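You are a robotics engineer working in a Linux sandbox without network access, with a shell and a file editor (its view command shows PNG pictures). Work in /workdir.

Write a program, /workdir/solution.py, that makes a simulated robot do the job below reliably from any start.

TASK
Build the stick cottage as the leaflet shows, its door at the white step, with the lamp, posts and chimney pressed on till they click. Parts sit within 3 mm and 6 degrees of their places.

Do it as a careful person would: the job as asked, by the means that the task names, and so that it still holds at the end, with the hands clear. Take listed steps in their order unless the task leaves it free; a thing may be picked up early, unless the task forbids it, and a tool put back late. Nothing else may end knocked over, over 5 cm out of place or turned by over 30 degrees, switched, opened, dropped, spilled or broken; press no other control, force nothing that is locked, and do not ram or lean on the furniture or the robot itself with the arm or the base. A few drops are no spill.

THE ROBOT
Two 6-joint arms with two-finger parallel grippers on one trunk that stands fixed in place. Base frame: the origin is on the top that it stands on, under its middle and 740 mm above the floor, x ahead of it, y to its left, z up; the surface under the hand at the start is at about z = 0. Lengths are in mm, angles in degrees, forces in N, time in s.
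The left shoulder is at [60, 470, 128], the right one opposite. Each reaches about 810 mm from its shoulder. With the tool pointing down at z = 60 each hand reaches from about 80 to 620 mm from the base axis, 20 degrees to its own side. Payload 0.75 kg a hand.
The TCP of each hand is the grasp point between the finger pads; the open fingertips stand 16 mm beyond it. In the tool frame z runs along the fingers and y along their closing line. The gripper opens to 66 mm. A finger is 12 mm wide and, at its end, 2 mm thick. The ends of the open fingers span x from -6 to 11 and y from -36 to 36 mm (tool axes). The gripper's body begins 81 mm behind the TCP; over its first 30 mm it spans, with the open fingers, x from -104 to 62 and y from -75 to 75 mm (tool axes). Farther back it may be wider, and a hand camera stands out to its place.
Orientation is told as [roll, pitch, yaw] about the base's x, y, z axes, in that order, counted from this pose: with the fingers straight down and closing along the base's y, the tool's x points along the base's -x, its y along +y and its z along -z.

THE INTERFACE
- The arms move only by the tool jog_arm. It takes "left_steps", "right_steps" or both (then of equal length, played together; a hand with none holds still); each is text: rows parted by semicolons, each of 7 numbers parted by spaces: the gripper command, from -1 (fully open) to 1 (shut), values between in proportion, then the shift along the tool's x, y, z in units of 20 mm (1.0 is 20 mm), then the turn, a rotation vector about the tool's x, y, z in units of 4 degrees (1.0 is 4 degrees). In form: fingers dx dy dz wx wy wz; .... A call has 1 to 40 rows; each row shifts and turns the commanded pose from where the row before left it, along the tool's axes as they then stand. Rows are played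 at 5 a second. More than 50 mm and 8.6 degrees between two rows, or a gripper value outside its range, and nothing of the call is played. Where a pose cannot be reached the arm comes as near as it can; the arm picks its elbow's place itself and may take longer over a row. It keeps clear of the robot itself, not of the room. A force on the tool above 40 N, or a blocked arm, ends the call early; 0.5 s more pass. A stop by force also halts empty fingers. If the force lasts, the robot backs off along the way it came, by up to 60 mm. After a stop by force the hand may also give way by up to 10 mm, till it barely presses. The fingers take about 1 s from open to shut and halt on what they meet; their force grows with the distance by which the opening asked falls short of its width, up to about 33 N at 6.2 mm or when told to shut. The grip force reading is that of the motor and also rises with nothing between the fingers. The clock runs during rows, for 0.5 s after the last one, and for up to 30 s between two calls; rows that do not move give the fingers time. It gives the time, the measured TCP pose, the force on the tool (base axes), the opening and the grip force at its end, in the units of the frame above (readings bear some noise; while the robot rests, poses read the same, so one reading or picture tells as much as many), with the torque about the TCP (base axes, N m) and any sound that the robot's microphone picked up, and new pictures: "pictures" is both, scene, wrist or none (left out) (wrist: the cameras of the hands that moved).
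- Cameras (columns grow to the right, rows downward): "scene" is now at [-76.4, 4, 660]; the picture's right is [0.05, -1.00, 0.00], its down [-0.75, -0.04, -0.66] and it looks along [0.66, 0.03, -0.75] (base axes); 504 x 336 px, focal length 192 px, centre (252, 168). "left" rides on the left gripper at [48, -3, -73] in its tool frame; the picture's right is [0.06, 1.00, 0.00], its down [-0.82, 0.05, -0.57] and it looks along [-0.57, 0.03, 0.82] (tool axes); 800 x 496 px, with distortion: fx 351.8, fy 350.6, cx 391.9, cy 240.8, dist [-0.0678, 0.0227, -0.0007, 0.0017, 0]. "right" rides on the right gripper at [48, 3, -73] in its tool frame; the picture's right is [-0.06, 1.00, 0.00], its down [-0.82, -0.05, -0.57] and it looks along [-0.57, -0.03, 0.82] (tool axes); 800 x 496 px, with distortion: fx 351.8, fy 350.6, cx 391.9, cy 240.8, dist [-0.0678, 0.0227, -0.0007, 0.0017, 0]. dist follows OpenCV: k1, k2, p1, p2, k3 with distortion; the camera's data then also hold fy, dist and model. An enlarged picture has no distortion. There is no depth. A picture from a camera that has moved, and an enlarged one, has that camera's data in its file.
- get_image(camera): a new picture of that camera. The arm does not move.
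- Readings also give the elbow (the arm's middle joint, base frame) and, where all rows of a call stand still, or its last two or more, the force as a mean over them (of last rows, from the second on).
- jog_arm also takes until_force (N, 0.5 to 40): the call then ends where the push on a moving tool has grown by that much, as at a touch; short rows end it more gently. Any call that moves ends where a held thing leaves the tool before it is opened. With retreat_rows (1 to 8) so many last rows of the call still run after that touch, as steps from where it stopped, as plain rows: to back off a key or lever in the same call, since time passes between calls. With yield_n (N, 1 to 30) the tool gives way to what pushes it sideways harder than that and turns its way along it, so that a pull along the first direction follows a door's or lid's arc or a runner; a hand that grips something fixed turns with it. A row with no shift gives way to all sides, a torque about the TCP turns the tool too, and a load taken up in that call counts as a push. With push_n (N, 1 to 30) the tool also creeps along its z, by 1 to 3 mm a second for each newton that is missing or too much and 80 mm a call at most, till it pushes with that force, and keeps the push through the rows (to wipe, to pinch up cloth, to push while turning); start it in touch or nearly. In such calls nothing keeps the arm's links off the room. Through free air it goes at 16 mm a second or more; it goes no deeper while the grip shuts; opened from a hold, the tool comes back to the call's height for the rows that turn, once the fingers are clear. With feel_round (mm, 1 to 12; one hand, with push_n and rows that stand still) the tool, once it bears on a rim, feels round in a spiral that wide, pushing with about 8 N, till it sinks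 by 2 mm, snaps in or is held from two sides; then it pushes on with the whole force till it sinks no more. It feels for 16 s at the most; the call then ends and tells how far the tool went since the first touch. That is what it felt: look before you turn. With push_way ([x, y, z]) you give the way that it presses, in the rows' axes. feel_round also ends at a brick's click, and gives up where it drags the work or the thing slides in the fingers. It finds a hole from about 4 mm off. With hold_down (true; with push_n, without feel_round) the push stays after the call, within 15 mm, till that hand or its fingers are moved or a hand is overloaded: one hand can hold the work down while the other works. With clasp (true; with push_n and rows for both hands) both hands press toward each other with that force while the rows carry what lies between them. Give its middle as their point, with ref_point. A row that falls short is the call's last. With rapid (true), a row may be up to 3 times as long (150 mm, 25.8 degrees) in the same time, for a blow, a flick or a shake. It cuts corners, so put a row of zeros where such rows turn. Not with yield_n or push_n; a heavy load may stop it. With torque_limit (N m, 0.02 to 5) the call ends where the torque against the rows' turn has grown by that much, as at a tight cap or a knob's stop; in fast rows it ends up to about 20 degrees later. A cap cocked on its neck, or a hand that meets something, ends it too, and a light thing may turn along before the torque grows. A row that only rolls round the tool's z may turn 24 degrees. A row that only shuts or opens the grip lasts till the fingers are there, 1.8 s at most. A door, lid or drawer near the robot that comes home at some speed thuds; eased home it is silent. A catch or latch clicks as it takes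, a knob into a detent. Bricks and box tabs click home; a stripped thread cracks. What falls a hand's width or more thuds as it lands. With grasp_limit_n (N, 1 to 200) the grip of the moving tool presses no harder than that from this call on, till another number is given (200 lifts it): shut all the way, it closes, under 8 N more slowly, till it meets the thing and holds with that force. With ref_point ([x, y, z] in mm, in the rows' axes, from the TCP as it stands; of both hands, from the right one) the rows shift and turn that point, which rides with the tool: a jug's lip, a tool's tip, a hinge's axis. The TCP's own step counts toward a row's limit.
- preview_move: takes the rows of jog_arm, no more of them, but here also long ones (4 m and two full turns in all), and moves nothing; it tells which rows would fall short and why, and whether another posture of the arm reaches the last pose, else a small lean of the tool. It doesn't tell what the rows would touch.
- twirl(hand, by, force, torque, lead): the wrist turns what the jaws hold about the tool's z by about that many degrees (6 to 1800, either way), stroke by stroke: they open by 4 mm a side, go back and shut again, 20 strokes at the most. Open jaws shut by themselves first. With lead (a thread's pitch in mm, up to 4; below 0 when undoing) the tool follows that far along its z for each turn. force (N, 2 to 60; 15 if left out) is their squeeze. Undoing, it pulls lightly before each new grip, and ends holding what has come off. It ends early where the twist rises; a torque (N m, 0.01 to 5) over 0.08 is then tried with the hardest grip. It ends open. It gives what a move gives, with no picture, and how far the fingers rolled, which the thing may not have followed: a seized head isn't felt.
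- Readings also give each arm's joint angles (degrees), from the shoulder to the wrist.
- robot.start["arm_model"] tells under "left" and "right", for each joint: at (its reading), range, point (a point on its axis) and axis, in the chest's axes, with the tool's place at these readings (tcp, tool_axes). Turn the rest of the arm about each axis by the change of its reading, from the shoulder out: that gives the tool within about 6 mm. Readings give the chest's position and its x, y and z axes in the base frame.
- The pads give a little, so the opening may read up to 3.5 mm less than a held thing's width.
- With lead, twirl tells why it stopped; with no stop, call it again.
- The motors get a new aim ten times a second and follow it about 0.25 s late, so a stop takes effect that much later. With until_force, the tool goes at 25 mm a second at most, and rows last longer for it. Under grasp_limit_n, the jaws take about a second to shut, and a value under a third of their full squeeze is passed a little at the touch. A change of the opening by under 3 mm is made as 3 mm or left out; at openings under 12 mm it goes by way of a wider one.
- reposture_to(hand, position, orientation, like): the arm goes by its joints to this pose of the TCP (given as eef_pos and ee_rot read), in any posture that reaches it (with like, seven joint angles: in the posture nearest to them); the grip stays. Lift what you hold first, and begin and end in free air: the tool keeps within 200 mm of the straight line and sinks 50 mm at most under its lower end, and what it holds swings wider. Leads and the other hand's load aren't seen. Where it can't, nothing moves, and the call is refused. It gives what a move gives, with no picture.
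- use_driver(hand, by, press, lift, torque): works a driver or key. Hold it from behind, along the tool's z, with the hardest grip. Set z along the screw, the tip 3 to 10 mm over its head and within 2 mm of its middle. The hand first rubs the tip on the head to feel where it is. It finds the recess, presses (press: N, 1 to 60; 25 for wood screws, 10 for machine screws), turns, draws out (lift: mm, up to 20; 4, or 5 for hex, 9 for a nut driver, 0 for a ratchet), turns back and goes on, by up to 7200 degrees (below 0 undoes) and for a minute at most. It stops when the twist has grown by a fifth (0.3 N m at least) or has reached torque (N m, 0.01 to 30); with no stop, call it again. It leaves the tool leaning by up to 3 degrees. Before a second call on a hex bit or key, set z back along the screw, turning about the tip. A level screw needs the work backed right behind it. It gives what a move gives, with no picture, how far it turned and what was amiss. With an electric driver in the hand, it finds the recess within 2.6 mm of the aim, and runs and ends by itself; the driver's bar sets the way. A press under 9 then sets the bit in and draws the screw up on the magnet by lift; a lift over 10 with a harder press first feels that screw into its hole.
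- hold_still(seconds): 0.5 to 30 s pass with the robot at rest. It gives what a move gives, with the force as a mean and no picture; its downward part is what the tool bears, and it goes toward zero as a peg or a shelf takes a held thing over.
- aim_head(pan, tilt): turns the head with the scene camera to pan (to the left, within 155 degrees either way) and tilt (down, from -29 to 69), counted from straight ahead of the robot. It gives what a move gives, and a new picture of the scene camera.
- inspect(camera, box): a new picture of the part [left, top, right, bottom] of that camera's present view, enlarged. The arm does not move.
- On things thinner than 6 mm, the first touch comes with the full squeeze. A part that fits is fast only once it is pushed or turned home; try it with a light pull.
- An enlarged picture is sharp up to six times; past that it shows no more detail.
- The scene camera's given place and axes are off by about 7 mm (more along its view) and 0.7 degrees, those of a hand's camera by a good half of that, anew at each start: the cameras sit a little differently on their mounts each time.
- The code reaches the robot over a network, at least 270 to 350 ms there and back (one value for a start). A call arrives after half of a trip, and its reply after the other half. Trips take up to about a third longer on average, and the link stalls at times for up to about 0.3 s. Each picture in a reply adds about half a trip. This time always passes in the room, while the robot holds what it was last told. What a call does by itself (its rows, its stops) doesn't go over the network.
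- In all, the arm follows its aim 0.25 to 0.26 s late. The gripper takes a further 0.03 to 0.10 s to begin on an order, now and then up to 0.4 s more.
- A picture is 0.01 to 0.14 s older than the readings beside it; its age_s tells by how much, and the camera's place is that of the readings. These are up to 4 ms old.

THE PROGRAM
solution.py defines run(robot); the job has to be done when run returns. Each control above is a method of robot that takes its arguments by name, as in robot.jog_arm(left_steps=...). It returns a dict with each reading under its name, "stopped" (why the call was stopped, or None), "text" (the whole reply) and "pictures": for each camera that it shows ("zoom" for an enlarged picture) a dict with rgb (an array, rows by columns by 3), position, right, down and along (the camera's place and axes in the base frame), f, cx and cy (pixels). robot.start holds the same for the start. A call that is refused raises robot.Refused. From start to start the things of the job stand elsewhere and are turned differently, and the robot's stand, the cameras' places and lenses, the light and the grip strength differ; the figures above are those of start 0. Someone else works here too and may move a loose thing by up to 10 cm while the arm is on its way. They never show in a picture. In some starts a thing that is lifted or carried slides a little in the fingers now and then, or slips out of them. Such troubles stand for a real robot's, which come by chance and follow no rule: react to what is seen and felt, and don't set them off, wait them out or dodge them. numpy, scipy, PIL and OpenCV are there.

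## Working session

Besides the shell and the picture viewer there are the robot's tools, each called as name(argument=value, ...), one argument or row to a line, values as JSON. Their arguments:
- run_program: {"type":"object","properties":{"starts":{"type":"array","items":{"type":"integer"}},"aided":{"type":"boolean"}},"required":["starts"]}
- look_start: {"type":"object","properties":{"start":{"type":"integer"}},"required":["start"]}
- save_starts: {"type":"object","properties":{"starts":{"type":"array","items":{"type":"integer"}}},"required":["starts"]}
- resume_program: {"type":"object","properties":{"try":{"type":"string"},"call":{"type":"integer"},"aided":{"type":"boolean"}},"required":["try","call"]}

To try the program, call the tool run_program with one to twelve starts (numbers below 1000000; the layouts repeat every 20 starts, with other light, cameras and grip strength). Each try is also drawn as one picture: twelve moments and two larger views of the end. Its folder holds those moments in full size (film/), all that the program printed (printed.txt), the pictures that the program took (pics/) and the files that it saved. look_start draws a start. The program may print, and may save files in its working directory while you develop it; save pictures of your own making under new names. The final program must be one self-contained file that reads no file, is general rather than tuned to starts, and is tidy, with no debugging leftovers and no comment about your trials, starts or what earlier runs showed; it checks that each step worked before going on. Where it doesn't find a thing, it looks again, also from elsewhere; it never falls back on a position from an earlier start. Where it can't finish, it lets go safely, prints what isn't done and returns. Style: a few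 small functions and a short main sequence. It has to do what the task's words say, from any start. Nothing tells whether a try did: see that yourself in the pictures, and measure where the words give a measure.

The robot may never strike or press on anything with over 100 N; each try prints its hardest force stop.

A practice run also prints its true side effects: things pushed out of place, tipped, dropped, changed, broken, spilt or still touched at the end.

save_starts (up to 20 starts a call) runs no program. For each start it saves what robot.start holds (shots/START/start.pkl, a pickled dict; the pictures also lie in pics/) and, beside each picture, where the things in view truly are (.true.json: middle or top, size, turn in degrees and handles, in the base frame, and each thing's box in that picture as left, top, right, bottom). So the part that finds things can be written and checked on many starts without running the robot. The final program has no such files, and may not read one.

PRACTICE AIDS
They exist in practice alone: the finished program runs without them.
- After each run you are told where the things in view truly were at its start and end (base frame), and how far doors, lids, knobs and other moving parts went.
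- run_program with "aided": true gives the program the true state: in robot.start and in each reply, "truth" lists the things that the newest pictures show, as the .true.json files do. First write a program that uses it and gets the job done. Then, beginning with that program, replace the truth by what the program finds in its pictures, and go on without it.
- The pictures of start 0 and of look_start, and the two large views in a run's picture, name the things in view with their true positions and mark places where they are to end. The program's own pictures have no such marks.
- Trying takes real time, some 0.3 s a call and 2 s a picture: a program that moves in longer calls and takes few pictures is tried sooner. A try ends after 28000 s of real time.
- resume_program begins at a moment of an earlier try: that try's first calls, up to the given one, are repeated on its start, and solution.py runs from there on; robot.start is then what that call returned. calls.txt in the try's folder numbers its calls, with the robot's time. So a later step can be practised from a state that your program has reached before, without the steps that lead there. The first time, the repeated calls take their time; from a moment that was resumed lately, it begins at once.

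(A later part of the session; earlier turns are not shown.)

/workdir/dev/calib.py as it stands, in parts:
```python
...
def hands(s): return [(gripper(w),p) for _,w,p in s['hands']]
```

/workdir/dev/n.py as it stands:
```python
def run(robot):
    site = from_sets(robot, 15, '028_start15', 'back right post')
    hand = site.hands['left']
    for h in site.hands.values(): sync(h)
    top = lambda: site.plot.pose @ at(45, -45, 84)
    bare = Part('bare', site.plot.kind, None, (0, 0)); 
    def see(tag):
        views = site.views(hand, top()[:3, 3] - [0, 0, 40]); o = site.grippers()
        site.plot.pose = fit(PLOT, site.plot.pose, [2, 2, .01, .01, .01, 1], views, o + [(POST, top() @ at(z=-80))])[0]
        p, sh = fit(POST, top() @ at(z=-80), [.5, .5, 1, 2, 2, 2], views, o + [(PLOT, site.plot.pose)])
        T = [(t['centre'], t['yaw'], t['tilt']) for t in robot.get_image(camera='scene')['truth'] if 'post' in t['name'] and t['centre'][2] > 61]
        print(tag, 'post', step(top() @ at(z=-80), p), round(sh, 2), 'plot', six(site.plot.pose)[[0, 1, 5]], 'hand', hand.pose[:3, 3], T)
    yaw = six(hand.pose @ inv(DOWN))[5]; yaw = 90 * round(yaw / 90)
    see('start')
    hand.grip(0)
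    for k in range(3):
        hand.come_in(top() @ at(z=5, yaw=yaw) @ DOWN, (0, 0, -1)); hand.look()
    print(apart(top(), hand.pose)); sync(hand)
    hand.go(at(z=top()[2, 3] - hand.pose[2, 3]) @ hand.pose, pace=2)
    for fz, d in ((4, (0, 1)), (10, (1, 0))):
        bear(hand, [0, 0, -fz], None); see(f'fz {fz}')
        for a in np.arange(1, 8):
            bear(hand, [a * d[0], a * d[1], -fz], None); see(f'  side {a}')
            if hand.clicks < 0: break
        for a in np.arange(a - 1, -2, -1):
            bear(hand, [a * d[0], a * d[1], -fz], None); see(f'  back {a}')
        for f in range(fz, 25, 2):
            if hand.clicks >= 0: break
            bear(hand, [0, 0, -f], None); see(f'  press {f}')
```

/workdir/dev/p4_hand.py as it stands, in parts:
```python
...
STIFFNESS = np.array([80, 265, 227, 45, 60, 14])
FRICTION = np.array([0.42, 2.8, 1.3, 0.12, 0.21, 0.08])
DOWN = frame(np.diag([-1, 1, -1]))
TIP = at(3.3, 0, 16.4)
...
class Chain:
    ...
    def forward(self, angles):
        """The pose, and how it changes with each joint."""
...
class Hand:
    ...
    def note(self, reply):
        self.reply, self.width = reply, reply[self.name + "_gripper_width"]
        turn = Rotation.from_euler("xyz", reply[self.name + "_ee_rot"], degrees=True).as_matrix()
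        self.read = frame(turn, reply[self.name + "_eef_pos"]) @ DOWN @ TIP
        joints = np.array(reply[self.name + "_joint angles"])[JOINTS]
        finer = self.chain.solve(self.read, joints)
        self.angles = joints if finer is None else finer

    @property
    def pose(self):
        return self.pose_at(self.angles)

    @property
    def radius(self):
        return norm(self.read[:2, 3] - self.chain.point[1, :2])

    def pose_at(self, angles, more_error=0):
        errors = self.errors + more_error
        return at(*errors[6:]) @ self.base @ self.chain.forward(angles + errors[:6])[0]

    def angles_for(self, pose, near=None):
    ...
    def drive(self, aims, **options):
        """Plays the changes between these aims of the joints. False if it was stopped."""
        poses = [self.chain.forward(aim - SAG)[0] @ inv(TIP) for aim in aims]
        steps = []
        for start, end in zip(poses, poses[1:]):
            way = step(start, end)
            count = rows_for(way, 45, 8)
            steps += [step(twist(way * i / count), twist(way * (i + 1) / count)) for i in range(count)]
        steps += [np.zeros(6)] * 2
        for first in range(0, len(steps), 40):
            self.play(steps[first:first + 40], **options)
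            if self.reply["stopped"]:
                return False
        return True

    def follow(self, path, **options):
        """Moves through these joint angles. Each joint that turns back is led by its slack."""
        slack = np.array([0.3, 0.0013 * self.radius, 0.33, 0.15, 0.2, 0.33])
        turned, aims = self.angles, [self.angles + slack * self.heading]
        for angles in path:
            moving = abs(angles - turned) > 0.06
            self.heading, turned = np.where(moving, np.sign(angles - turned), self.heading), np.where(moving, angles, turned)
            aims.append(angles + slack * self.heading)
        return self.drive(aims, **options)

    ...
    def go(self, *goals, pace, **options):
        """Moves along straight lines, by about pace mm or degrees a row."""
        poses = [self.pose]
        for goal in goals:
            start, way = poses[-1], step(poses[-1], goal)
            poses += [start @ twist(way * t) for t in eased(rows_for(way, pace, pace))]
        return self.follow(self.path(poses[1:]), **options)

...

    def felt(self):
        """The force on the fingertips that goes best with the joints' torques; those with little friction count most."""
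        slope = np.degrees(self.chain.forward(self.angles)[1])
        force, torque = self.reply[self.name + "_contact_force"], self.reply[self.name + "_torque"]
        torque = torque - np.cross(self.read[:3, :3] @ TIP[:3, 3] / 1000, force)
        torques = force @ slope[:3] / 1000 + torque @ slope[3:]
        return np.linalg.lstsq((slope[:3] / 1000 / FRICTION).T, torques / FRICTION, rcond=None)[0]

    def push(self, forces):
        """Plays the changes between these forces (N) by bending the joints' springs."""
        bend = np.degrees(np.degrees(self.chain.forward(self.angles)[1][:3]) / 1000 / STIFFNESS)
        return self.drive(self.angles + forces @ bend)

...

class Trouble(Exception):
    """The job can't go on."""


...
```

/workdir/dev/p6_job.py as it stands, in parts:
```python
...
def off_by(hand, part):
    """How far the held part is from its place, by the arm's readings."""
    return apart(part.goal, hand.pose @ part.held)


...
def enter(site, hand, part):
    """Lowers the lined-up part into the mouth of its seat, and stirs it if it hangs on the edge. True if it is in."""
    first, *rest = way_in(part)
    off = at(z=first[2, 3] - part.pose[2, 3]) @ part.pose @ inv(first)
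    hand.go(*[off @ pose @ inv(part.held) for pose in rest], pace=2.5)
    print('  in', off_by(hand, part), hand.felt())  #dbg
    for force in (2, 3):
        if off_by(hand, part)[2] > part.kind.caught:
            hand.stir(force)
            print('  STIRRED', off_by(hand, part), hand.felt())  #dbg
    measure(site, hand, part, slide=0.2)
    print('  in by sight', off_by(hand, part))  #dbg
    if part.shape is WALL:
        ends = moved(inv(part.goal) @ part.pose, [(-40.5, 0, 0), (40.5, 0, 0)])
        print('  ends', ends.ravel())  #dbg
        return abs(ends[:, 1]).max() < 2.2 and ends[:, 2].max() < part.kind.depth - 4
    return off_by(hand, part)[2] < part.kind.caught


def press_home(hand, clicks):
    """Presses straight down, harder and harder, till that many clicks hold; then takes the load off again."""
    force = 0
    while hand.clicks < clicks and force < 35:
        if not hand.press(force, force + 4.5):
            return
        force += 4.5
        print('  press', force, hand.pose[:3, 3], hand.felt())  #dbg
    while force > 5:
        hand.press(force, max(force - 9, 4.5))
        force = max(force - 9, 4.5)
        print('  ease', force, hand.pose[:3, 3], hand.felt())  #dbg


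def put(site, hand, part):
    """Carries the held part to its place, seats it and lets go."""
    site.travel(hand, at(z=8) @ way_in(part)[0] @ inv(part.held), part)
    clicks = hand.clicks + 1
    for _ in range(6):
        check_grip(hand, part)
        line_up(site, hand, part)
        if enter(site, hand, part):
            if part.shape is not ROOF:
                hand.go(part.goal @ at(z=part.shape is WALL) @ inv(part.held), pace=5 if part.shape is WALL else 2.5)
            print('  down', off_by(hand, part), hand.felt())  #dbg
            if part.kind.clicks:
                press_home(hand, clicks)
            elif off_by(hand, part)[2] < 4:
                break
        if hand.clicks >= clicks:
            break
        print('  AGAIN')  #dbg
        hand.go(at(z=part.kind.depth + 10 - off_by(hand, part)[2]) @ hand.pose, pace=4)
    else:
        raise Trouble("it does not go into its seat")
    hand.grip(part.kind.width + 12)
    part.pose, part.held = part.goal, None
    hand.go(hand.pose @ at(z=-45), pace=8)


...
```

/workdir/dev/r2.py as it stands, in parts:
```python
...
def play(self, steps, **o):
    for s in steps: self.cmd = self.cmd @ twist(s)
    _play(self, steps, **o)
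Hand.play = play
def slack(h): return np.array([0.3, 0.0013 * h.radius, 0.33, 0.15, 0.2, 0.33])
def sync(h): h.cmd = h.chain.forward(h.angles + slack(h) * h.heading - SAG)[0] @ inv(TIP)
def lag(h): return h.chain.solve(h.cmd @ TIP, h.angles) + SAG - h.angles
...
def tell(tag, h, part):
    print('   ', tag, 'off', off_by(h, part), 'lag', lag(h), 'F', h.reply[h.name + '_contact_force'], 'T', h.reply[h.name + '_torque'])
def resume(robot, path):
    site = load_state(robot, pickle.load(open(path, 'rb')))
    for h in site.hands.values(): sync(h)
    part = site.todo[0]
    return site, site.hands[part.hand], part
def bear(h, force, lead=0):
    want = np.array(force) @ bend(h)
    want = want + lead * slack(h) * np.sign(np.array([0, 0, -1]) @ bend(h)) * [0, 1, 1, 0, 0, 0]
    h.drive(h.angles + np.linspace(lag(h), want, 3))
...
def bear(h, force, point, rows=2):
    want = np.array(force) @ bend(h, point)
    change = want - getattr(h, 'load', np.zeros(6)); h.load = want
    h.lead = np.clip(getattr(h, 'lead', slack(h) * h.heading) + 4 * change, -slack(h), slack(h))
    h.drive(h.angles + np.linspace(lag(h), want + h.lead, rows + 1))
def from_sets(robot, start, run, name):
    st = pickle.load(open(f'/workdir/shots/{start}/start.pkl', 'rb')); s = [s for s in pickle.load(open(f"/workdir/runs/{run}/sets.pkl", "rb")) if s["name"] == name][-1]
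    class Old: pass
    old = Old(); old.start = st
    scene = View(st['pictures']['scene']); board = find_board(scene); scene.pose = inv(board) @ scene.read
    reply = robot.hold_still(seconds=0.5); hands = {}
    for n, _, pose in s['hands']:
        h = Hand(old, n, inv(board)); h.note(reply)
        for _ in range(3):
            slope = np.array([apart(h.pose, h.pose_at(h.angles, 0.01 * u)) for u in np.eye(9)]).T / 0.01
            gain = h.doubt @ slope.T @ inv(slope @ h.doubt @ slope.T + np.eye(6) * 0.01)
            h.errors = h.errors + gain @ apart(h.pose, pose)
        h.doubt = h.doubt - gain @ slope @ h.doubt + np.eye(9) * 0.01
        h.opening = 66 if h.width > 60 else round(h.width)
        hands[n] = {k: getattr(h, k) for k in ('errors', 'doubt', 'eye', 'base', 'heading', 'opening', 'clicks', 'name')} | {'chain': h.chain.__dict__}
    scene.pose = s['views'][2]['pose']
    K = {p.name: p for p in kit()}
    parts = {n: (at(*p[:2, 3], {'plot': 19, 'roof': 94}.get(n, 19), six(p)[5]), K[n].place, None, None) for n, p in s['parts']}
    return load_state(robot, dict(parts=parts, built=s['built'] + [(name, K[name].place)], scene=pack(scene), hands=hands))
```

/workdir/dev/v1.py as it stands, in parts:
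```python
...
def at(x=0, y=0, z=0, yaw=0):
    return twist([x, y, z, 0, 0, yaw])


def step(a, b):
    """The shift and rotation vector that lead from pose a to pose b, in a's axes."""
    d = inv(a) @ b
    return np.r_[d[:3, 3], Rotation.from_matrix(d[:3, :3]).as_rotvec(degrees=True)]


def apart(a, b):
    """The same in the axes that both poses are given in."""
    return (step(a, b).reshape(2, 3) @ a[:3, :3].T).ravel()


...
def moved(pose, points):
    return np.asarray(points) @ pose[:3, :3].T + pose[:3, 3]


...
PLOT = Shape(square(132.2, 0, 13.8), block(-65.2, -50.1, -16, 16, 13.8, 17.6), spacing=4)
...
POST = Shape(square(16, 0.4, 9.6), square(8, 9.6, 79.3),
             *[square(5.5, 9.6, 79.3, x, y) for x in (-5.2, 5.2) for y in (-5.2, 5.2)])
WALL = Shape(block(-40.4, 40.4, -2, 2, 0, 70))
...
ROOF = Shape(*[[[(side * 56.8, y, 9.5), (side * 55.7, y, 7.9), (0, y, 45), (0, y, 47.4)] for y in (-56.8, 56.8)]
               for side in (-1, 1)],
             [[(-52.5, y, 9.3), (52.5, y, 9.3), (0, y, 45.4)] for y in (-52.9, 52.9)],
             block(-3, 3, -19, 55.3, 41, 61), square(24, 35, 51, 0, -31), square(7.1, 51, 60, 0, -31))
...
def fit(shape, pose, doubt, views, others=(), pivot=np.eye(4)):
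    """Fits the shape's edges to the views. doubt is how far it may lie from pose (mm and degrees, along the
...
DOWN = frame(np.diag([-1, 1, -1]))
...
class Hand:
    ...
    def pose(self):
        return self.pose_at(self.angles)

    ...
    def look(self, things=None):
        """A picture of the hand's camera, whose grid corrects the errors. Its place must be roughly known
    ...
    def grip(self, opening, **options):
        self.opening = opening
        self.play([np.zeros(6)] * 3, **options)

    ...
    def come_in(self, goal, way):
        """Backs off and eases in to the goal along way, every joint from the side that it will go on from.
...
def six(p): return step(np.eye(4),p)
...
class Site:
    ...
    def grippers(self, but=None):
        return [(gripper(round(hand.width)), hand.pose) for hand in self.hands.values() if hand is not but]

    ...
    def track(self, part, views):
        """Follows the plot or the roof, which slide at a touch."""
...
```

resume_program(
  try="028_start15",
  call=88,
  aided=true,
)

```text
start 15: the program crashed; ended at 170 s after 9 calls; force stops 0; side effects: none; picture: runs/032_start15/film.png
truly, at the start (base frame, mm): cottage plot middle [214.0, -20.0, 29.0], turned -90.0 degrees; plain wall middle [276.0, 285.0, 54.0], turned 0.0 degrees; window wall middle [159.0, 225.0, 54.0], turned 0.0 degrees; window wall middle [276.0, -335.0, 54.0], turned 0.0 degrees; door wall middle [159.0, -335.0, 54.0], turned 0.0 degrees; cottage roof middle [259.0, -215.0, 50.0], turned -90.0 degrees; battery puck lamp middle [124.0, -170.0, 32.0], turned -90.0 degrees; grooved post middle [169.0, 105.0, 59.0], turned -90.0 degrees; grooved post middle [259.0, 105.0, 59.0], turned -90.0 degrees; grooved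 post middle [169.0, 160.0, 59.0], turned -90.0 degrees; grooved post middle [259.0, 160.0, 59.0], turned -90.0 degrees; chimney stack middle [124.0, -255.0, 34.0], turned -90.0 degrees; blue craft board middle [214.0, -20.0, 16.0], turned -90.0 degrees; stick cottage leaflet middle [490.0, -65.0, 133.0], turned -92.0 degrees
truly, at the end (base frame, mm): cottage plot middle [213.0, -23.0, 29.0], turned -89.0 degrees; plain wall middle [276.0, 285.0, 54.0], turned 0.0 degrees; window wall middle [159.0, 225.0, 54.0], turned 0.0 degrees; window wall middle [276.0, -335.0, 54.0], turned 0.0 degrees; door wall middle [159.0, -335.0, 54.0], turned 0.0 degrees; cottage roof middle [259.0, -215.0, 50.0], turned -90.0 degrees; battery puck lamp middle [213.0, -23.0, 46.0], turned -88.0 degrees; grooved post middle [169.0, 105.0, 59.0], turned -90.0 degrees; grooved post middle [259.0, -67.0, 63.0], turned -89.0 degrees; grooved post middle [169.0, 160.0, 59.0], turned -90.0 degrees; grooved post middle [259.0, 160.0, 59.0], turned -90.0 degrees; chimney stack middle [124.0, -255.0, 34.0], turned -90.0 degrees; blue craft board middle [214.0, -20.0, 16.0], turned -90.0 degrees; stick cottage leaflet middle [490.0, -65.0, 133.0], turned -92.0 degrees
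start post [-0.04 -0.25 -0.29 -0.14  0.15  0.28] 0.75 plot [-0.97 -2.49  0.58] hand [ 43.85 -42.85 119.19] [([259.0, -67.0, 63.0], -89.0, 0)]
Traceback (most recent call last):
  File "solution.py", line 1142, in run
    hand.come_in(top() @ at(z=5, yaw=yaw) @ DOWN, (0, 0, -1)); hand.look()
    ~~~~~~~~~~~~^^^^^^^^^^^^^^^^^^^^^^^^^^^^^^^^^^^^^^^^^^^^^
  File "solution.py", line 599, in come_in
    end, back = self.path([goal, at(*-12 * np.array(way)) @ goal])
                ~~~~~~~~~^^^^^^^^^^^^^^^^^^^^^^^^^^^^^^^^^^^^^^^^^
  File "solution.py", line 585, in path
    raise Trouble(f"the {self.name} arm does not reach that far")
<run_path>.Trouble: the left arm does not reach that far
```

```bash
cd /workdir && cut -c1-220 runs/032_start15/printed.txt
```

```text
start post [-0.04 -0.25 -0.29 -0.14  0.15  0.28] 0.75 plot [-0.97 -2.49  0.58] hand [ 43.85 -42.85 119.19] [([259.0, -67.0, 63.0], -89.0, 0)]
Traceback (most recent call last):
  File "solution.py", line 1142, in run
    hand.come_in(top() @ at(z=5, yaw=yaw) @ DOWN, (0, 0, -1)); hand.look()
    ~~~~~~~~~~~~^^^^^^^^^^^^^^^^^^^^^^^^^^^^^^^^^^^^^^^^^^^^^
  File "solution.py", line 599, in come_in
    end, back = self.path([goal, at(*-12 * np.array(way)) @ goal])
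                ~~~~~~~~~^^^^^^^^^^^^^^^^^^^^^^^^^^^^^^^^^^^^^^^^^
  File "solution.py", line 585, in path
    raise Trouble(f"the {self.name} arm does not reach that far")
<run_path>.Trouble: the left arm does not reach that far
```

```bash
cd /workdir && awk '$2>231 && $2<236' runs/028_start15/calls.txt; sed -i "s/'back right post'/'front right post'/; s/at(45, -45, 84)/at(-45, -45, 84)/; s/t\['centre'\]\[2\] > 61/t['centre'][2] > 61 and t['centre'][0] < 200/" dev/n.py; ./mk r2.py n.py
```

```text
123 231.8 s jog_arm
124 232.2 s get_image
125 232.8 s inspect
126 233.4 s inspect
```

resume_program(
  try="028_start15",
  call=126,
  aided=true,
)

```text
start 15: the program ran to its end; ended at 398 s after 176 calls; force stops 0; side effects: ct lamp is still touched; picture: runs/033_start15/film.png
truly, at the start (base frame, mm): cottage plot middle [214.0, -20.0, 29.0], turned -90.0 degrees; plain wall middle [276.0, 285.0, 54.0], turned 0.0 degrees; window wall middle [159.0, 225.0, 54.0], turned 0.0 degrees; window wall middle [276.0, -335.0, 54.0], turned 0.0 degrees; door wall middle [159.0, -335.0, 54.0], turned 0.0 degrees; cottage roof middle [259.0, -215.0, 50.0], turned -90.0 degrees; battery puck lamp middle [124.0, -170.0, 32.0], turned -90.0 degrees; grooved post middle [169.0, 105.0, 59.0], turned -90.0 degrees; grooved post middle [259.0, 105.0, 59.0], turned -90.0 degrees; grooved post middle [169.0, 160.0, 59.0], turned -90.0 degrees; grooved post middle [259.0, 160.0, 59.0], turned -90.0 degrees; chimney stack middle [124.0, -255.0, 34.0], turned -90.0 degrees; blue craft board middle [214.0, -20.0, 16.0], turned -90.0 degrees; stick cottage leaflet middle [490.0, -65.0, 133.0], turned -92.0 degrees
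truly, at the end (base frame, mm): cottage plot middle [244.0, -21.0, 28.0], turned -88.0 degrees; plain wall middle [276.0, 285.0, 54.0], turned 0.0 degrees; window wall middle [159.0, 225.0, 54.0], turned 0.0 degrees; window wall middle [276.0, -335.0, 54.0], turned 0.0 degrees; door wall middle [159.0, -335.0, 54.0], turned 0.0 degrees; cottage roof middle [259.0, -215.0, 50.0], turned -90.0 degrees; battery puck lamp middle [244.0, -21.0, 46.0], turned -87.0 degrees; grooved post middle [200.0, -68.0, 63.0], turned -88.0 degrees; grooved post middle [290.0, -65.0, 63.0], turned -87.0 degrees; grooved post middle [169.0, 160.0, 59.0], turned -90.0 degrees; grooved post middle [259.0, 160.0, 59.0], turned -90.0 degrees; chimney stack middle [124.0, -255.0, 34.0], turned -90.0 degrees; blue craft board middle [214.0, -20.0, 16.0], turned -90.0 degrees; stick cottage leaflet middle [490.0, -65.0, 133.0], turned -92.0 degrees
 0)]
  back 1 post [ 0.24 -0.22 -0.41 -0.15 -0.14  0.08] 0.74 plot [-0.38  1.52 -0.26] hand [-31.88  -6.1   77.98] [([168.0, -63.0, 63.0], -91.0, 0)]
  back 0 post [ 0.4  -0.4  -0.64 -0.19 -0.21 -0.27] 0.77 plot [-0.43  1.47 -0.27] hand [-31.82  -7.67  77.05] [([168.0, -63.0, 63.0], -91.0, 0)]
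  back -1 post [ 0.34 -0.39 -0.65 -0.09 -0.15 -0.21] 0.73 plot [-0.39  1.45 -0.25] hand [-31.92  -9.65  76.06] [([168.0, -63.0, 63.0], -91.0, 0)]
fz 10 post [ 0.12 -0.17 -0.07  0.15  0.12  0.03] 0.73 plot [-0.39  1.33 -0.23] hand [-31.79 -10.13  70.52] [([168.0, -64.0, 63.0], -91.0, 0)]
  side 1 post [ 0.44 -0.33 -0.47 -0.1  -0.14 -0.51] 0.74 plot [-0.29  0.94 -0.18] hand [-31.71  -9.12  68.75] [([169.0, -64.0, 63.0], -90.0, 0)]
  side 2 post [ 0.4  -0.4  -0.36 -0.15 -0.06 -0.59] 0.73 plot [-0.06  0.37 -0.  ] hand [-31.13  -8.94  68.1 ] [([169.0, -65.0, 63.0], -90.0, 0)]
  side 3 post [ 0.44 -0.38 -0.73 -0.07 -0.02 -0.76] 0.71 plot [ 0.52 -0.4   0.08] hand [-30.19  -9.39  67.5 ] [([170.0, -66.0, 63.0], -90.0, 0)]
  side 4 post [ 0.27 -0.2  -0.69  0.02  0.12  0.06] 0.6 plot [ 1.93 -1.72  0.25] hand [-27.43  -8.89  66.29] [([173.0, -70.0, 63.0], -89.0, 0)]
  side 5 post [-0.06 -0.15 -0.55  0.1  -0.02  0.02] 0.77 plot [ 4.21 -3.43  1.06] hand [-9.85 -5.51 57.7 ] [([174.0, -69.0, 63.0], -89.0, 0)]
  side 6 post [ 0.16  0.3  -1.29  0.05  0.16 -0.55] 0.52 plot [ 9.14 -2.1   1.41] hand [ 1.58 -3.93 57.4 ] [([185.0, -68.0, 63.0], -89.0, 0)]
  side 7 post [ 0.83  0.83 -0.93 -2.04  0.4   0.98] 0.41 plot [ 9.4  -1.14  1.77] hand [13.26 -2.57 57.34] [([197.0, -67.0, 63.0], -88.0, 0)]
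  back 6 post [ 1.47  0.78 -0.68 -2.12  0.94  0.49] 0.44 plot [10.64 -1.78  1.67] hand [15.45 -3.21 57.25] [([199.0, -68.0, 63.0], -88.0, 0)]
  back 5 post [ 1.61  0.81 -0.57 -1.97  1.   -0.13] 0.43 plot [10.83 -1.9   1.71] hand [15.96 -3.37 57.22] []
  back 4 post [ 3.78  0.87 -0.39 -1.79  1.13 -1.6 ] 0.38 plot [ 8.65 -2.04  1.9 ] hand [16.4  -3.53 57.3 ] []
  back 3 post [ 0.86  0.14 -0.52 -2.79  1.79 -3.13] 0.27 plot [ 8.32 -2.06  1.88] hand [16.64 -3.53 57.29] []
  back 2 post [ 0.69  0.51 -0.01 -2.02  3.19 -6.88] 0.27 plot [ 8.72 -2.    1.94] hand [16.79 -3.5  57.28] []
  back 1 post [ 0.72  0.74 -0.11 -1.9   3.18 -6.26] 0.3 plot [ 8.61 -2.04  1.93] hand [16.92 -3.48 57.22] []
  back 0 post [ 0.5   0.64 -0.29 -2.13  3.19 -5.47] 0.28 plot [ 8.58 -2.09  1.93] hand [16.89 -3.6  57.28] []
  back -1 post [ 0.58  0.36 -0.58 -2.73  1.61 -2.69] 0.27 plot [ 8.73 -2.08  1.93] hand [16.78 -3.53 57.21] []
```

```bash
cd /workdir && cut -c1-220 runs/033_start15/printed.txt
```

```text
start post [ 0.01 -0.23 -0.27 -0.19  0.05 -0.42] 0.78 plot [-0.55 -1.56  0.15] hand [-45.33 -48.34 122.46] [([169.0, -67.0, 63.0], -90.0, 0)]
[  -0.42    0.09    3.63    0.79 -179.81    0.06]
fz 4 post [ 0.18 -0.16 -0.06 -0.18  0.04 -0.26] 0.77 plot [-0.43 -1.52  0.2 ] hand [-45.91 -46.15 102.99] [([169.0, -67.0, 63.0], -90.0, 0)]
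  side 1 post [ 0.16 -0.16 -0.11 -0.13  0.19 -0.6 ] 0.76 plot [-0.57 -0.82  0.1 ] hand [-45.99 -45.42 103.07] [([168.0, -66.0, 63.0], -90.0, 0)]
  side 2 post [ 0.19 -0.06 -0.21 -0.12  0.18 -0.44] 0.74 plot [-0.61 -0.2   0.01] hand [-46.05 -44.02 102.95] [([168.0, -65.0, 63.0], -90.0, 0)]
  side 3 post [ 0.1  -0.14 -0.13 -0.22  0.24 -0.54] 0.74 plot [-0.49  0.64 -0.17] hand [-45.8  -42.54 102.98] [([168.0, -64.0, 63.0], -90.0, 0)]
  side 4 post [ 0.21 -0.02 -0.12 -0.12  0.16 -0.52] 0.7 plot [-0.51  1.21 -0.2 ] hand [-45.72 -38.2  103.  ] [([168.0, -64.0, 63.0], -91.0, 0)]
      look left [ 1.24  0.14 -3.38  0.6   0.04  0.13] [0.16 0.12 0.08 0.03 0.05 0.02] 184.3
  side 5 post [ 0.52 -0.35  0.28  0.75  0.01 -1.23] 0.62 plot [-0.46  1.42 -0.17] hand [-44.96 -33.99 103.31] [([168.0, -63.0, 63.0], -91.0, 0)]
  side 6 post [ 0.23 -0.27 -0.32 -0.17 -0.02 -0.27] 0.7 plot [-0.35  1.5  -0.27] hand [-39.88 -26.24  96.75] [([168.0, -63.0, 63.0], -91.0, 0)]
  side 7 post [ 0.44 -0.59 -0.36 -0.31 -0.18 -0.83] 0.75 plot [-0.35  1.48 -0.27] hand [-34.68 -17.74  92.13] [([168.0, -63.0, 63.0], -91.0, 0)]
  back 6 post [ 0.34 -0.37 -0.44 -0.22 -0.19 -0.44] 0.76 plot [-0.29  1.49 -0.28] hand [-32.25 -11.87  87.89] [([168.0, -63.0, 63.0], -91.0, 0)]
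  back 5 post [ 0.34 -0.32 -0.57 -0.15 -0.21 -0.23] 0.73 plot [-0.37  1.46 -0.26] hand [-32.36  -9.32  85.72] [([168.0, -63.0, 63.0], -91.0, 0)]
  back 4 post [ 0.36 -0.24 -0.73 -0.06 -0.2  -0.01] 0.71 plot [-0.45  1.47 -0.29] hand [-31.99  -8.16  84.49] [([168.0, -63.0, 63.0], -91.0, 0)]
  back 3 post [ 0.21 -0.23 -0.05 -0.1  -0.13 -0.18] 0.77 plot [-0.27  1.47 -0.25] hand [-31.72  -6.34  81.96] [([168.0, -63.0, 63.0], -91.0, 0)]
  back 2 post [ 0.25 -0.23 -0.53 -0.05 -0.15  0.08] 0.73 plot [-0.36  1.46 -0.27] hand [-31.84  -5.68  79.42] [([168.0, -63.0, 63.0], -91.0, 0)]
  back 1 post [ 0.24 -0.22 -0.41 -0.15 -0.14  0.08] 0.74 plot [-0.38  1.52 -0.26] hand [-31.88  -6.1   77.98] [([168.0, -63.0, 63.0], -91.0, 0)]
  back 0 post [ 0.4  -0.4  -0.64 -0.19 -0.21 -0.27] 0.77 plot [-0.43  1.47 -0.27] hand [-31.82  -7.67  77.05] [([168.0, -63.0, 63.0], -91.0, 0)]
  back -1 post [ 0.34 -0.39 -0.65 -0.09 -0.15 -0.21] 0.73 plot [-0.39  1.45 -0.25] hand [-31.92  -9.65  76.06] [([168.0, -63.0, 63.0], -91.0, 0)]
fz 10 post [ 0.12 -0.17 -0.07  0.15  0.12  0.03] 0.73 plot [-0.39  1.33 -0.23] hand [-31.79 -10.13  70.52] [([168.0, -64.0, 63.0], -91.0, 0)]
  side 1 post [ 0.44 -0.33 -0.47 -0.1  -0.14 -0.51] 0.74 plot [-0.29  0.94 -0.18] hand [-31.71  -9.12  68.75] [([169.0, -64.0, 63.0], -90.0, 0)]
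  side 2 post [ 0.4  -0.4  -0.36 -0.15 -0.06 -0.59] 0.73 plot [-0.06  0.37 -0.  ] hand [-31.13  -8.94  68.1 ] [([169.0, -65.0, 63.0], -90.0, 0)]
  side 3 post [ 0.44 -0.38 -0.73 -0.07 -0.02 -0.76] 0.71 plot [ 0.52 -0.4   0.08] hand [-30.19  -9.39  67.5 ] [([170.0, -66.0, 63.0], -90.0, 0)]
  side 4 post [ 0.27 -0.2  -0.69  0.02  0.12  0.06] 0.6 plot [ 1.93 -1.72  0.25] hand [-27.43  -8.89  66.29] [([173.0, -70.0, 63.0], -89.0, 0)]
  side 5 post [-0.06 -0.15 -0.55  0.1  -0.02  0.02] 0.77 plot [ 4.21 -3.43  1.06] hand [-9.85 -5.51 57.7 ] [([174.0, -69.0, 63.0], -89.0, 0)]
  side 6 post [ 0.16  0.3  -1.29  0.05  0.16 -0.55] 0.52 plot [ 9.14 -2.1   1.41] hand [ 1.58 -3.93 57.4 ] [([185.0, -68.0, 63.0], -89.0, 0)]
  side 7 post [ 0.83  0.83 -0.93 -2.04  0.4   0.98] 0.41 plot [ 9.4  -1.14  1.77] hand [13.26 -2.57 57.34] [([197.0, -67.0, 63.0], -88.0, 0)]
  back 6 post [ 1.47  0.78 -0.68 -2.12  0.94  0.49] 0.44 plot [10.64 -1.78  1.67] hand [15.45 -3.21 57.25] [([199.0, -68.0, 63.0], -88.0, 0)]
  back 5 post [ 1.61  0.81 -0.57 -1.97  1.   -0.13] 0.43 plot [10.83 -1.9   1.71] hand [15.96 -3.37 57.22] []
  back 4 post [ 3.78  0.87 -0.39 -1.79  1.13 -1.6 ] 0.38 plot [ 8.65 -2.04  1.9 ] hand [16.4  -3.53 57.3 ] []
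  back 3 post [ 0.86  0.14 -0.52 -2.79  1.79 -3.13] 0.27 plot [ 8.32 -2.06  1.88] hand [16.64 -3.53 57.29] []
  back 2 post [ 0.69  0.51 -0.01 -2.02  3.19 -6.88] 0.27 plot [ 8.72 -2.    1.94] hand [16.79 -3.5  57.28] []
  back 1 post [ 0.72  0.74 -0.11 -1.9   3.18 -6.26] 0.3 plot [ 8.61 -2.04  1.93] hand [16.92 -3.48 57.22] []
  back 0 post [ 0.5   0.64 -0.29 -2.13  3.19 -5.47] 0.28 plot [ 8.58 -2.09  1.93] hand [16.89 -3.6  57.28] []
  back -1 post [ 0.58  0.36 -0.58 -2.73  1.61 -2.69] 0.27 plot [ 8.73 -2.08  1.93] hand [16.78 -3.53 57.21] []
```

```bash
cd /workdir && cat > dev/n.py <<'E'
def run(robot):
    site = from_sets(robot, 15, '028_start15', 'front right post')
    hand = site.hands['left']
    for h in site.hands.values(): sync(h)
    top = lambda: site.plot.pose @ at(-45, -45, 84)
    def see(tag):
        views = site.views(hand, top()[:3, 3] - [0, 0, 40]); o = site.grippers()
        site.plot.pose = fit(PLOT, site.plot.pose, [2, 2, .01, .01, .01, 1], views, o + [(POST, top() @ at(z=-80))])[0]
        p, sh = fit(POST, top() @ at(z=-80), [.5, .5, 1, 2, 2, 2], views, o + [(PLOT, site.plot.pose)])
        print(tag, 'post', step(top() @ at(z=-80), p), round(sh, 2), 'plot', six(site.plot.pose)[[0, 1, 5]], 'hand', hand.pose[:3, 3], 'lag', lag(hand))
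    yaw = six(hand.pose @ inv(DOWN))[5]; yaw = 90 * round(yaw / 90); print('yaw', yaw)
    see('start')
    for k in range(3):
        hand.come_in(top() @ at(z=-20, yaw=yaw) @ DOWN, (0, 0, -1)); hand.look()
    print(apart(top(), hand.pose)); sync(hand)
    hand.grip(0); see('gripped')
    side = hand.pose[:2, 0]
    for fz, d in ((10, side), (10, -side)):
        bear(hand, [0, 0, -fz], None); see(f'fz {fz}')
        for a in np.arange(1, 9):
            bear(hand, [a * d[0], a * d[1], -fz], None); see(f'  side {a}')
            if hand.clicks < 0: break
        for a in np.arange(a - 1, -1, -2):
            bear(hand, [a * d[0], a * d[1], -fz], None); see(f'  back {a}')
        for f in range(fz, 25, 2):
            if hand.clicks >= 0: break
            bear(hand, [0, 0, -f], None); see(f'  press {f}')
    bear(hand, [0, 0, -5], None)
    for k in range(8):
        hand.play([np.array([0, 0, 0, 0, 0, 0.7]), np.zeros(6)]); see(f'twist {k}')
        if hand.clicks < 0: break
E
./mk r2.py n.py
```

```text
(no output)
```

resume_program(
  try="028_start15",
  call=126,
  aided=true,
)

```text
start 15: the program ran to its end; ended at 384 s after 154 calls; force stops 0; side effects: ct post0 is still touched; picture: runs/034_start15/film.png
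truly, at the start (base frame, mm): cottage plot middle [214.0, -20.0, 29.0], turned -90.0 degrees; plain wall middle [276.0, 285.0, 54.0], turned 0.0 degrees; window wall middle [159.0, 225.0, 54.0], turned 0.0 degrees; window wall middle [276.0, -335.0, 54.0], turned 0.0 degrees; door wall middle [159.0, -335.0, 54.0], turned 0.0 degrees; cottage roof middle [259.0, -215.0, 50.0], turned -90.0 degrees; battery puck lamp middle [124.0, -170.0, 32.0], turned -90.0 degrees; grooved post middle [169.0, 105.0, 59.0], turned -90.0 degrees; grooved post middle [259.0, 105.0, 59.0], turned -90.0 degrees; grooved post middle [169.0, 160.0, 59.0], turned -90.0 degrees; grooved post middle [259.0, 160.0, 59.0], turned -90.0 degrees; chimney stack middle [124.0, -255.0, 34.0], turned -90.0 degrees; blue craft board middle [214.0, -20.0, 16.0], turned -90.0 degrees; stick cottage leaflet middle [490.0, -65.0, 133.0], turned -92.0 degrees
truly, at the end (base frame, mm): cottage plot middle [234.0, -17.0, 30.0], turned -93.0 degrees; plain wall middle [276.0, 285.0, 54.0], turned 0.0 degrees; window wall middle [159.0, 225.0, 54.0], turned 0.0 degrees; window wall middle [276.0, -335.0, 54.0], turned 0.0 degrees; door wall middle [159.0, -335.0, 54.0], turned 0.0 degrees; cottage roof middle [259.0, -215.0, 50.0], turned -90.0 degrees; battery puck lamp middle [234.0, -17.0, 48.0], turned -92.0 degrees; grooved post middle [187.0, -60.0, 65.0], turned -93.0 degrees; grooved post middle [277.0, -65.0, 64.0], turned -93.0 degrees; grooved post middle [169.0, 160.0, 59.0], turned -90.0 degrees; grooved post middle [259.0, 160.0, 59.0], turned -90.0 degrees; chimney stack middle [124.0, -255.0, 34.0], turned -90.0 degrees; blue craft board middle [214.0, -20.0, 16.0], turned -90.0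 degrees; stick cottage leaflet middle [490.0, -65.0, 133.0], turned -92.0 degrees
1.32 -0.44  0.33]
  side 5 post [-0.24  0.31 -0.56  0.67  0.29 -0.65] 0.21 plot [-12.79  -1.88  -1.27] hand [-76.53 -45.64  82.39] lag [-2.19  1.61  0.66 -1.49 -0.51  0.32]
  side 6 post [-0.42 -0.04  0.02  0.09 -0.49  0.68] 0.29 plot [-8.88 -1.31 -0.51] hand [-67.01 -45.85  82.45] lag [-1.88  1.47  0.96 -1.27 -0.56  0.2 ]
  side 7 post [ 0.36  0.09 -0.68  0.12 -0.18 -0.12] 0.73 plot [-5.67  1.3   0.8 ] hand [-51.51 -44.32  82.44] lag [-1.79  1.39  1.05 -1.06 -0.9   0.37]
  side 8 post [ 1.13  1.   -0.2   0.99  1.12  1.86] 0.26 plot [-2.51  4.71  2.66] hand [-28.89 -41.64  82.28] lag [-1.53  1.26  1.21 -1.   -0.87  0.23]
  back 7 post [ 0.08  0.69 -0.32  0.65  0.8   1.55] 0.26 plot [0.87 4.41 2.78] hand [-26.87 -41.97  82.14] lag [-2.3   1.72  0.37 -1.46 -0.44  0.39]
  back 5 post [-1.93  0.26 -0.07 -0.73  0.06  1.51] 0.27 plot [4.22 4.5  2.8 ] hand [-25.74 -42.13  82.18] lag [-1.52  1.66  0.71 -1.1  -0.2   0.31]
  back 3 post [-2.02  0.18 -0.06 -0.7   0.45  1.63] 0.26 plot [4.53 4.69 2.77] hand [-25.17 -41.91  82.35] lag [-0.85  1.64  0.97 -0.42 -0.38  0.22]
  back 1 post [-1.67  0.02  0.12 -0.76 -0.02  1.74] 0.27 plot [4.67 4.82 2.79] hand [-25.05 -41.87  82.28] lag [-0.07  1.72  0.95 -0.09 -0.13  0.34]
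      !! 356.6 None ['heard: pop'] w 15.4
      !! 357.9 None ['heard: snap'] w 15.4
twist 0 post [ 2.25 -0.21  0.31  1.07  0.64  1.96] 0.39 plot [4.89 7.01 1.99] hand [-26.7  -40.19  83.  ] lag [ 0.26 -0.16  0.21 -0.06 -0.52 -0.43]
twist 1 post [ 1.95 -0.09 -0.11  0.93  0.8   2.59] 0.36 plot [5.84 5.41 0.95] hand [-26.8  -40.98  82.62] lag [ 0.24 -0.15  0.13 -0.08 -0.22 -0.25]
twist 2 post [ 2.61 -0.36  0.22  1.45  1.01  3.06] 0.37 plot [5.59 6.99 0.05] hand [-26.77 -39.71  82.9 ] lag [ 0.25 -0.12  0.1  -0.01 -0.5  -0.24]
twist 3 post [ 2.4   0.52 -0.26  1.29  1.01  2.37] 0.39 plot [5.55 5.88 0.06] hand [-27.01 -39.83  83.41] lag [ 0.22 -0.12  0.19 -0.   -0.58 -0.36]
twist 4 post [2.28 0.78 0.62 1.22 1.13 2.37] 0.36 plot [ 5.5   4.83 -0.02] hand [-27.13 -40.7   83.73] lag [ 0.21  0.    0.05 -0.06 -0.24 -0.38]
twist 5 post [ 2.27  0.06  0.54 -1.89  0.73  3.24] 0.36 plot [ 5.5   4.29 -0.03] hand [-27.19 -41.19  83.76] lag [ 0.19 -0.    0.08 -0.07 -0.14  0.  ]
twist 6 post [ 1.97  0.47  0.41 -1.5   0.65  3.51] 0.39 plot [ 5.48  4.93 -0.08] hand [-27.4  -40.67  83.61] lag [ 0.19 -0.06  0.14 -0.11 -0.35 -0.09]
twist 7 post [ 1.61  0.36  0.76 -1.3   0.54  3.29] 0.39 plot [ 5.5   6.02 -0.02] hand [-27.61 -40.09  83.96] lag [ 0.16 -0.09  0.25 -0.05 -0.6  -0.22]
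```

```bash
cd /workdir && cut -c1-220 runs/034_start15/printed.txt | head -24
```

```text
yaw 0
start post [-0.   -0.24 -0.25 -0.19  0.06 -0.45] 0.77 plot [-0.55 -1.55  0.15] hand [-45.33 -48.33 122.46] lag [ 0. -0.  0.  0. -0.  0.]
[ -0.17  -0.39 -19.87  -0.14 179.87  -0.37]
gripped post [ 0.29 -0.1  -0.93  0.11 -0.08 -0.45] 0.74 plot [-0.42 -1.6   0.2 ] hand [-46.58 -47.05  82.87] lag [ 0.31  0.58  0.54 -0.13 -0.42  0.35]
fz 10 post [ 0.23 -0.14 -1.18  0.01  0.03 -0.54] 0.75 plot [-0.49 -1.61  0.2 ] hand [-46.68 -46.96  82.77] lag [ 0.29  1.91  1.06 -0.1  -0.18  0.32]
  side 1 post [ 0.28 -0.1  -1.07  0.07 -0.07 -0.44] 0.72 plot [-0.58 -1.51  0.17] hand [-46.79 -46.87  82.74] lag [ 0.67  1.8   1.26  0.39 -0.16  0.31]
  side 2 post [ 0.26 -0.09 -1.09  0.04 -0.07 -0.44] 0.75 plot [-0.76 -1.43  0.14] hand [-47.04 -46.72  82.75] lag [1.05 1.95 1.03 0.64 0.24 0.31]
  side 3 post [ 0.27 -0.1  -1.13 -0.04 -0.13 -0.32] 0.75 plot [-1.21 -1.3   0.13] hand [-47.59 -46.53  82.76] lag [1.43 1.95 1.04 0.81 0.34 0.31]
  side 4 post [ 0.17  0.02 -1.17  0.05 -0.03 -0.28] 0.74 plot [-1.69 -1.15  0.08] hand [-48.08 -46.3   82.77] lag [1.82 1.87 1.2  1.09 0.21 0.32]
  side 5 post [ 0.05  0.01 -0.91  0.09  0.03 -0.38] 0.75 plot [-3.16 -0.56  0.02] hand [-49.52 -45.69  82.73] lag [2.19 1.9  1.15 1.18 0.15 0.31]
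  side 6 post [ 0.06 -0.09 -0.86  0.04 -0.03 -0.16] 0.78 plot [-4.99 -0.01  0.05] hand [-51.38 -45.19  82.65] lag [2.56 1.84 1.24 1.34 0.14 0.21]
  side 7 post [-3.31 -0.25 -0.12 -0.01 -1.49 -0.42] 0.7 plot [-8.81 -0.06 -0.5 ] hand [-60.51 -44.77  82.62] lag [ 2.28  1.73  1.45  1.36 -0.36  0.24]
  side 8 post [ 0.45 -0.04 -0.69 -0.84  0.01  1.01] 0.2 plot [-12.08  -0.93  -1.49] hand [-76.28 -44.46  82.53] lag [ 2.16  1.85  1.15  1.12 -0.31  0.26]
  back 7 post [ 0.27 -0.02 -0.95 -0.71  1.22  0.5 ] 0.21 plot [-13.61  -1.    -1.44] hand [-77.49 -44.62  82.5 ] lag [ 2.28  1.69  1.29  1.49 -0.26  0.14]
  back 5 post [ 0.15 -0.49  0.28 -1.66 -0.69  0.45] 0.18 plot [-14.81  -1.04  -1.44] hand [-78.6  -44.58  82.58] lag [ 1.56  1.88  0.83  0.83 -0.12  0.29]
  back 3 post [ 0.11 -0.5   0.37 -1.65 -0.65  0.47] 0.19 plot [-15.21  -1.14  -1.44] hand [-79.02 -44.69  82.56] lag [ 0.83  1.78  0.86  0.38 -0.22  0.31]
  back 1 post [-0.06 -0.07  0.31 -0.85 -0.51  0.99] 0.22 plot [-15.27  -1.2   -1.45] hand [-79.09 -44.72  82.59] lag [ 0.07  1.8   0.73 -0.06 -0.27  0.31]
fz 10 post [-0.13  0.04  0.19 -0.8  -0.49  1.65] 0.22 plot [-15.25  -1.22  -1.42] hand [-79.05 -44.77  82.56] lag [-0.3   1.78  0.68 -0.34 -0.29  0.32]
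  side 1 post [ 0.14 -0.53  0.34 -1.72 -0.48 -0.17] 0.18 plot [-15.21  -1.3   -1.39] hand [-78.89 -44.89  82.54] lag [-0.67  1.74  0.7  -0.61 -0.35  0.32]
  side 2 post [ 0.   -0.07  0.21 -0.85 -0.33  0.92] 0.19 plot [-14.98  -1.37  -1.33] hand [-78.58 -45.01  82.53] lag [-1.04  1.73  0.66 -0.88 -0.39  0.24]
  side 3 post [ 0.05 -0.54  0.28 -1.88 -0.38  0.1 ] 0.19 plot [-14.55  -1.56  -1.26] hand [-78.06 -45.14  82.45] lag [-1.38  1.84  0.37 -1.16 -0.21  0.38]
  side 4 post [-0.2  -0.28 -0.1  -1.05  0.3  -0.58] 0.19 plot [-13.86  -1.65  -1.28] hand [-77.48 -45.27  82.51] lag [-1.81  1.74  0.53 -1.32 -0.44  0.33]
  side 5 post [-0.24  0.31 -0.56  0.67  0.29 -0.65] 0.21 plot [-12.79  -1.88  -1.27] hand [-76.53 -45.64  82.39] lag [-2.19  1.61  0.66 -1.49 -0.51  0.32]
  side 6 post [-0.42 -0.04  0.02  0.09 -0.49  0.68] 0.29 plot [-8.88 -1.31 -0.51] hand [-67.01 -45.85  82.45] lag [-1.88  1.47  0.96 -1.27 -0.56  0.2 ]
```

```bash
cd /workdir && ./py - <<'E'
p='dev/p4_hand.py'; s=open(p).read()
s=s.replace("FRICTION = np.array([0.42, 2.8, 1.3, 0.12, 0.21, 0.08])\n","")
i=s.index("    def felt(self)"); j=s.index("class Trouble")
s=s[:i]+'''    def push(self, forces, point):
        """Bends the joints' springs so that a point of the hand pushes with each of these forces (N) in turn."""
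        pose, slope = self.chain.forward(self.angles + self.errors[:6])
        slope = slope[:3] + np.cross(slope[3:].T, pose[:3, :3] @ point).T
        bend = np.degrees(np.degrees(slope) / 1000 / STIFFNESS)
        lead = -np.sign(bend[2]) * self.slack * [0, 1, 1, 0, 0, 0]
        return self.drive([self.aim, *(self.angles + lead + np.array(forces) @ bend)])

    def press(self, force, point):
        """A short push straight down; a long one would let things creep sideways."""
        return self.push([(0, 0, -force * share) for share in (0.3, 0.7, 1, 1, 1, 0.4, 0)], point)

    def stir(self, force, point):
        """Pulls to all sides in turn while pushing down lightly."""
        turn = np.linspace(0, 4 * np.pi, 17)
        size = force * np.minimum(turn, turn[::-1]).clip(0, 1)
        return self.push(np.c_[size * np.cos(turn), size * np.sin(turn), np.full(17, -3)], point)


'''+s[j:]
s=s.replace('''        slack = np.array([0.3, 0.0013 * self.radius, 0.33, 0.15, 0.2, 0.33])
        turned''','''        slack = self.slack
        turned''')
s=s.replace('''    @property
    def radius(self):
        return norm(self.read[:2, 3] - self.chain.point[1, :2])
''','''    @property
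    def slack(self):
        """How far friction lets each joint trail its aim."""
        return np.array([0.3, 0.0013 * norm(self.read[:2, 3] - self.chain.point[1, :2]), 0.33, 0.15, 0.2, 0.33])
''')
s=s.replace('''        steps = []
        for start, end in zip(poses''','''        self.aim, steps = aims[-1], []
        for start, end in zip(poses''')
open(p,'w').write(s)
p='dev/p6_job.py'; s=open(p).read()
s=s.replace(", hand.felt())",")")
s=s.replace("hand.stir(force)","hand.stir(force, part.held[:3, 3])")
s=s.replace("        if off_by(hand, part)[2] > part.kind.caught:\n","        if off_by(hand, part)[2] > part.kind.caught and part.base is site.plot:\n")
i=s.index("def press_home"); j=s.index("def put(")
s=s[:i]+'''def press_home(hand, part, clicks):
    """Presses, harder each time, till that many clicks hold."""
    for force in (16, 21, 27, 33):
        if hand.clicks < clicks:
            hand.press(force, part.held[:3, 3])
            print('  press', force, off_by(hand, part))  #dbg


'''+s[j:]
s=s.replace('''            if part.shape is not ROOF:
                hand.go(part.goal @ at(z=part.shape is WALL) @ inv(part.held), pace=5 if part.shape is WALL else 2.5)
''','''            if part.shape is WALL:
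                hand.go(part.goal @ at(z=1) @ inv(part.held), pace=5)
''').replace("press_home(hand, clicks)","press_home(hand, part, clicks)")
open(p,'w').write(s)
p='dev/hooks.py'; s=open(p).read()
s=s.replace("h.note(reply)\n    site.hands","h.note(reply); h.aim = h.angles + h.slack * h.heading\n    site.hands")
open(p,'w').write(s)
p='dev/r2.py'; s=open(p).read()
s=s.replace("np.array([0.3, 0.0013 * h.radius, 0.33, 0.15, 0.2, 0.33])","h.slack")
open(p,'w').write(s)
E
cat > dev/n.py <<'E'
def where(site, hand, part, tag):
    views = site.views(hand, moved(part.goal, [0, 0, -30]))
    site.track(site.plot, views); site.track(part.base, views)
    print(tag, 'roof on plot', step(site.plot.pose, part.base.pose), 'clicks', hand.clicks)
def run(robot):
    site, hand, part = resume(robot, '/workdir/runs/030_start4/state_in.pkl')
    where(site, hand, part, 'start')
    tell('start', hand, part)
    for f in (16, 16, 21, 21, 27, 27, 33):
        hand.press(f, part.held[:3, 3]); tell(f'press {f}', hand, part); where(site, hand, part, '')
    hand.grip(30); hand.go(hand.pose @ at(z=-45), pace=8); where(site, hand, part, 'end')
E
./mk r2.py n.py
```

```text
(no output)
```

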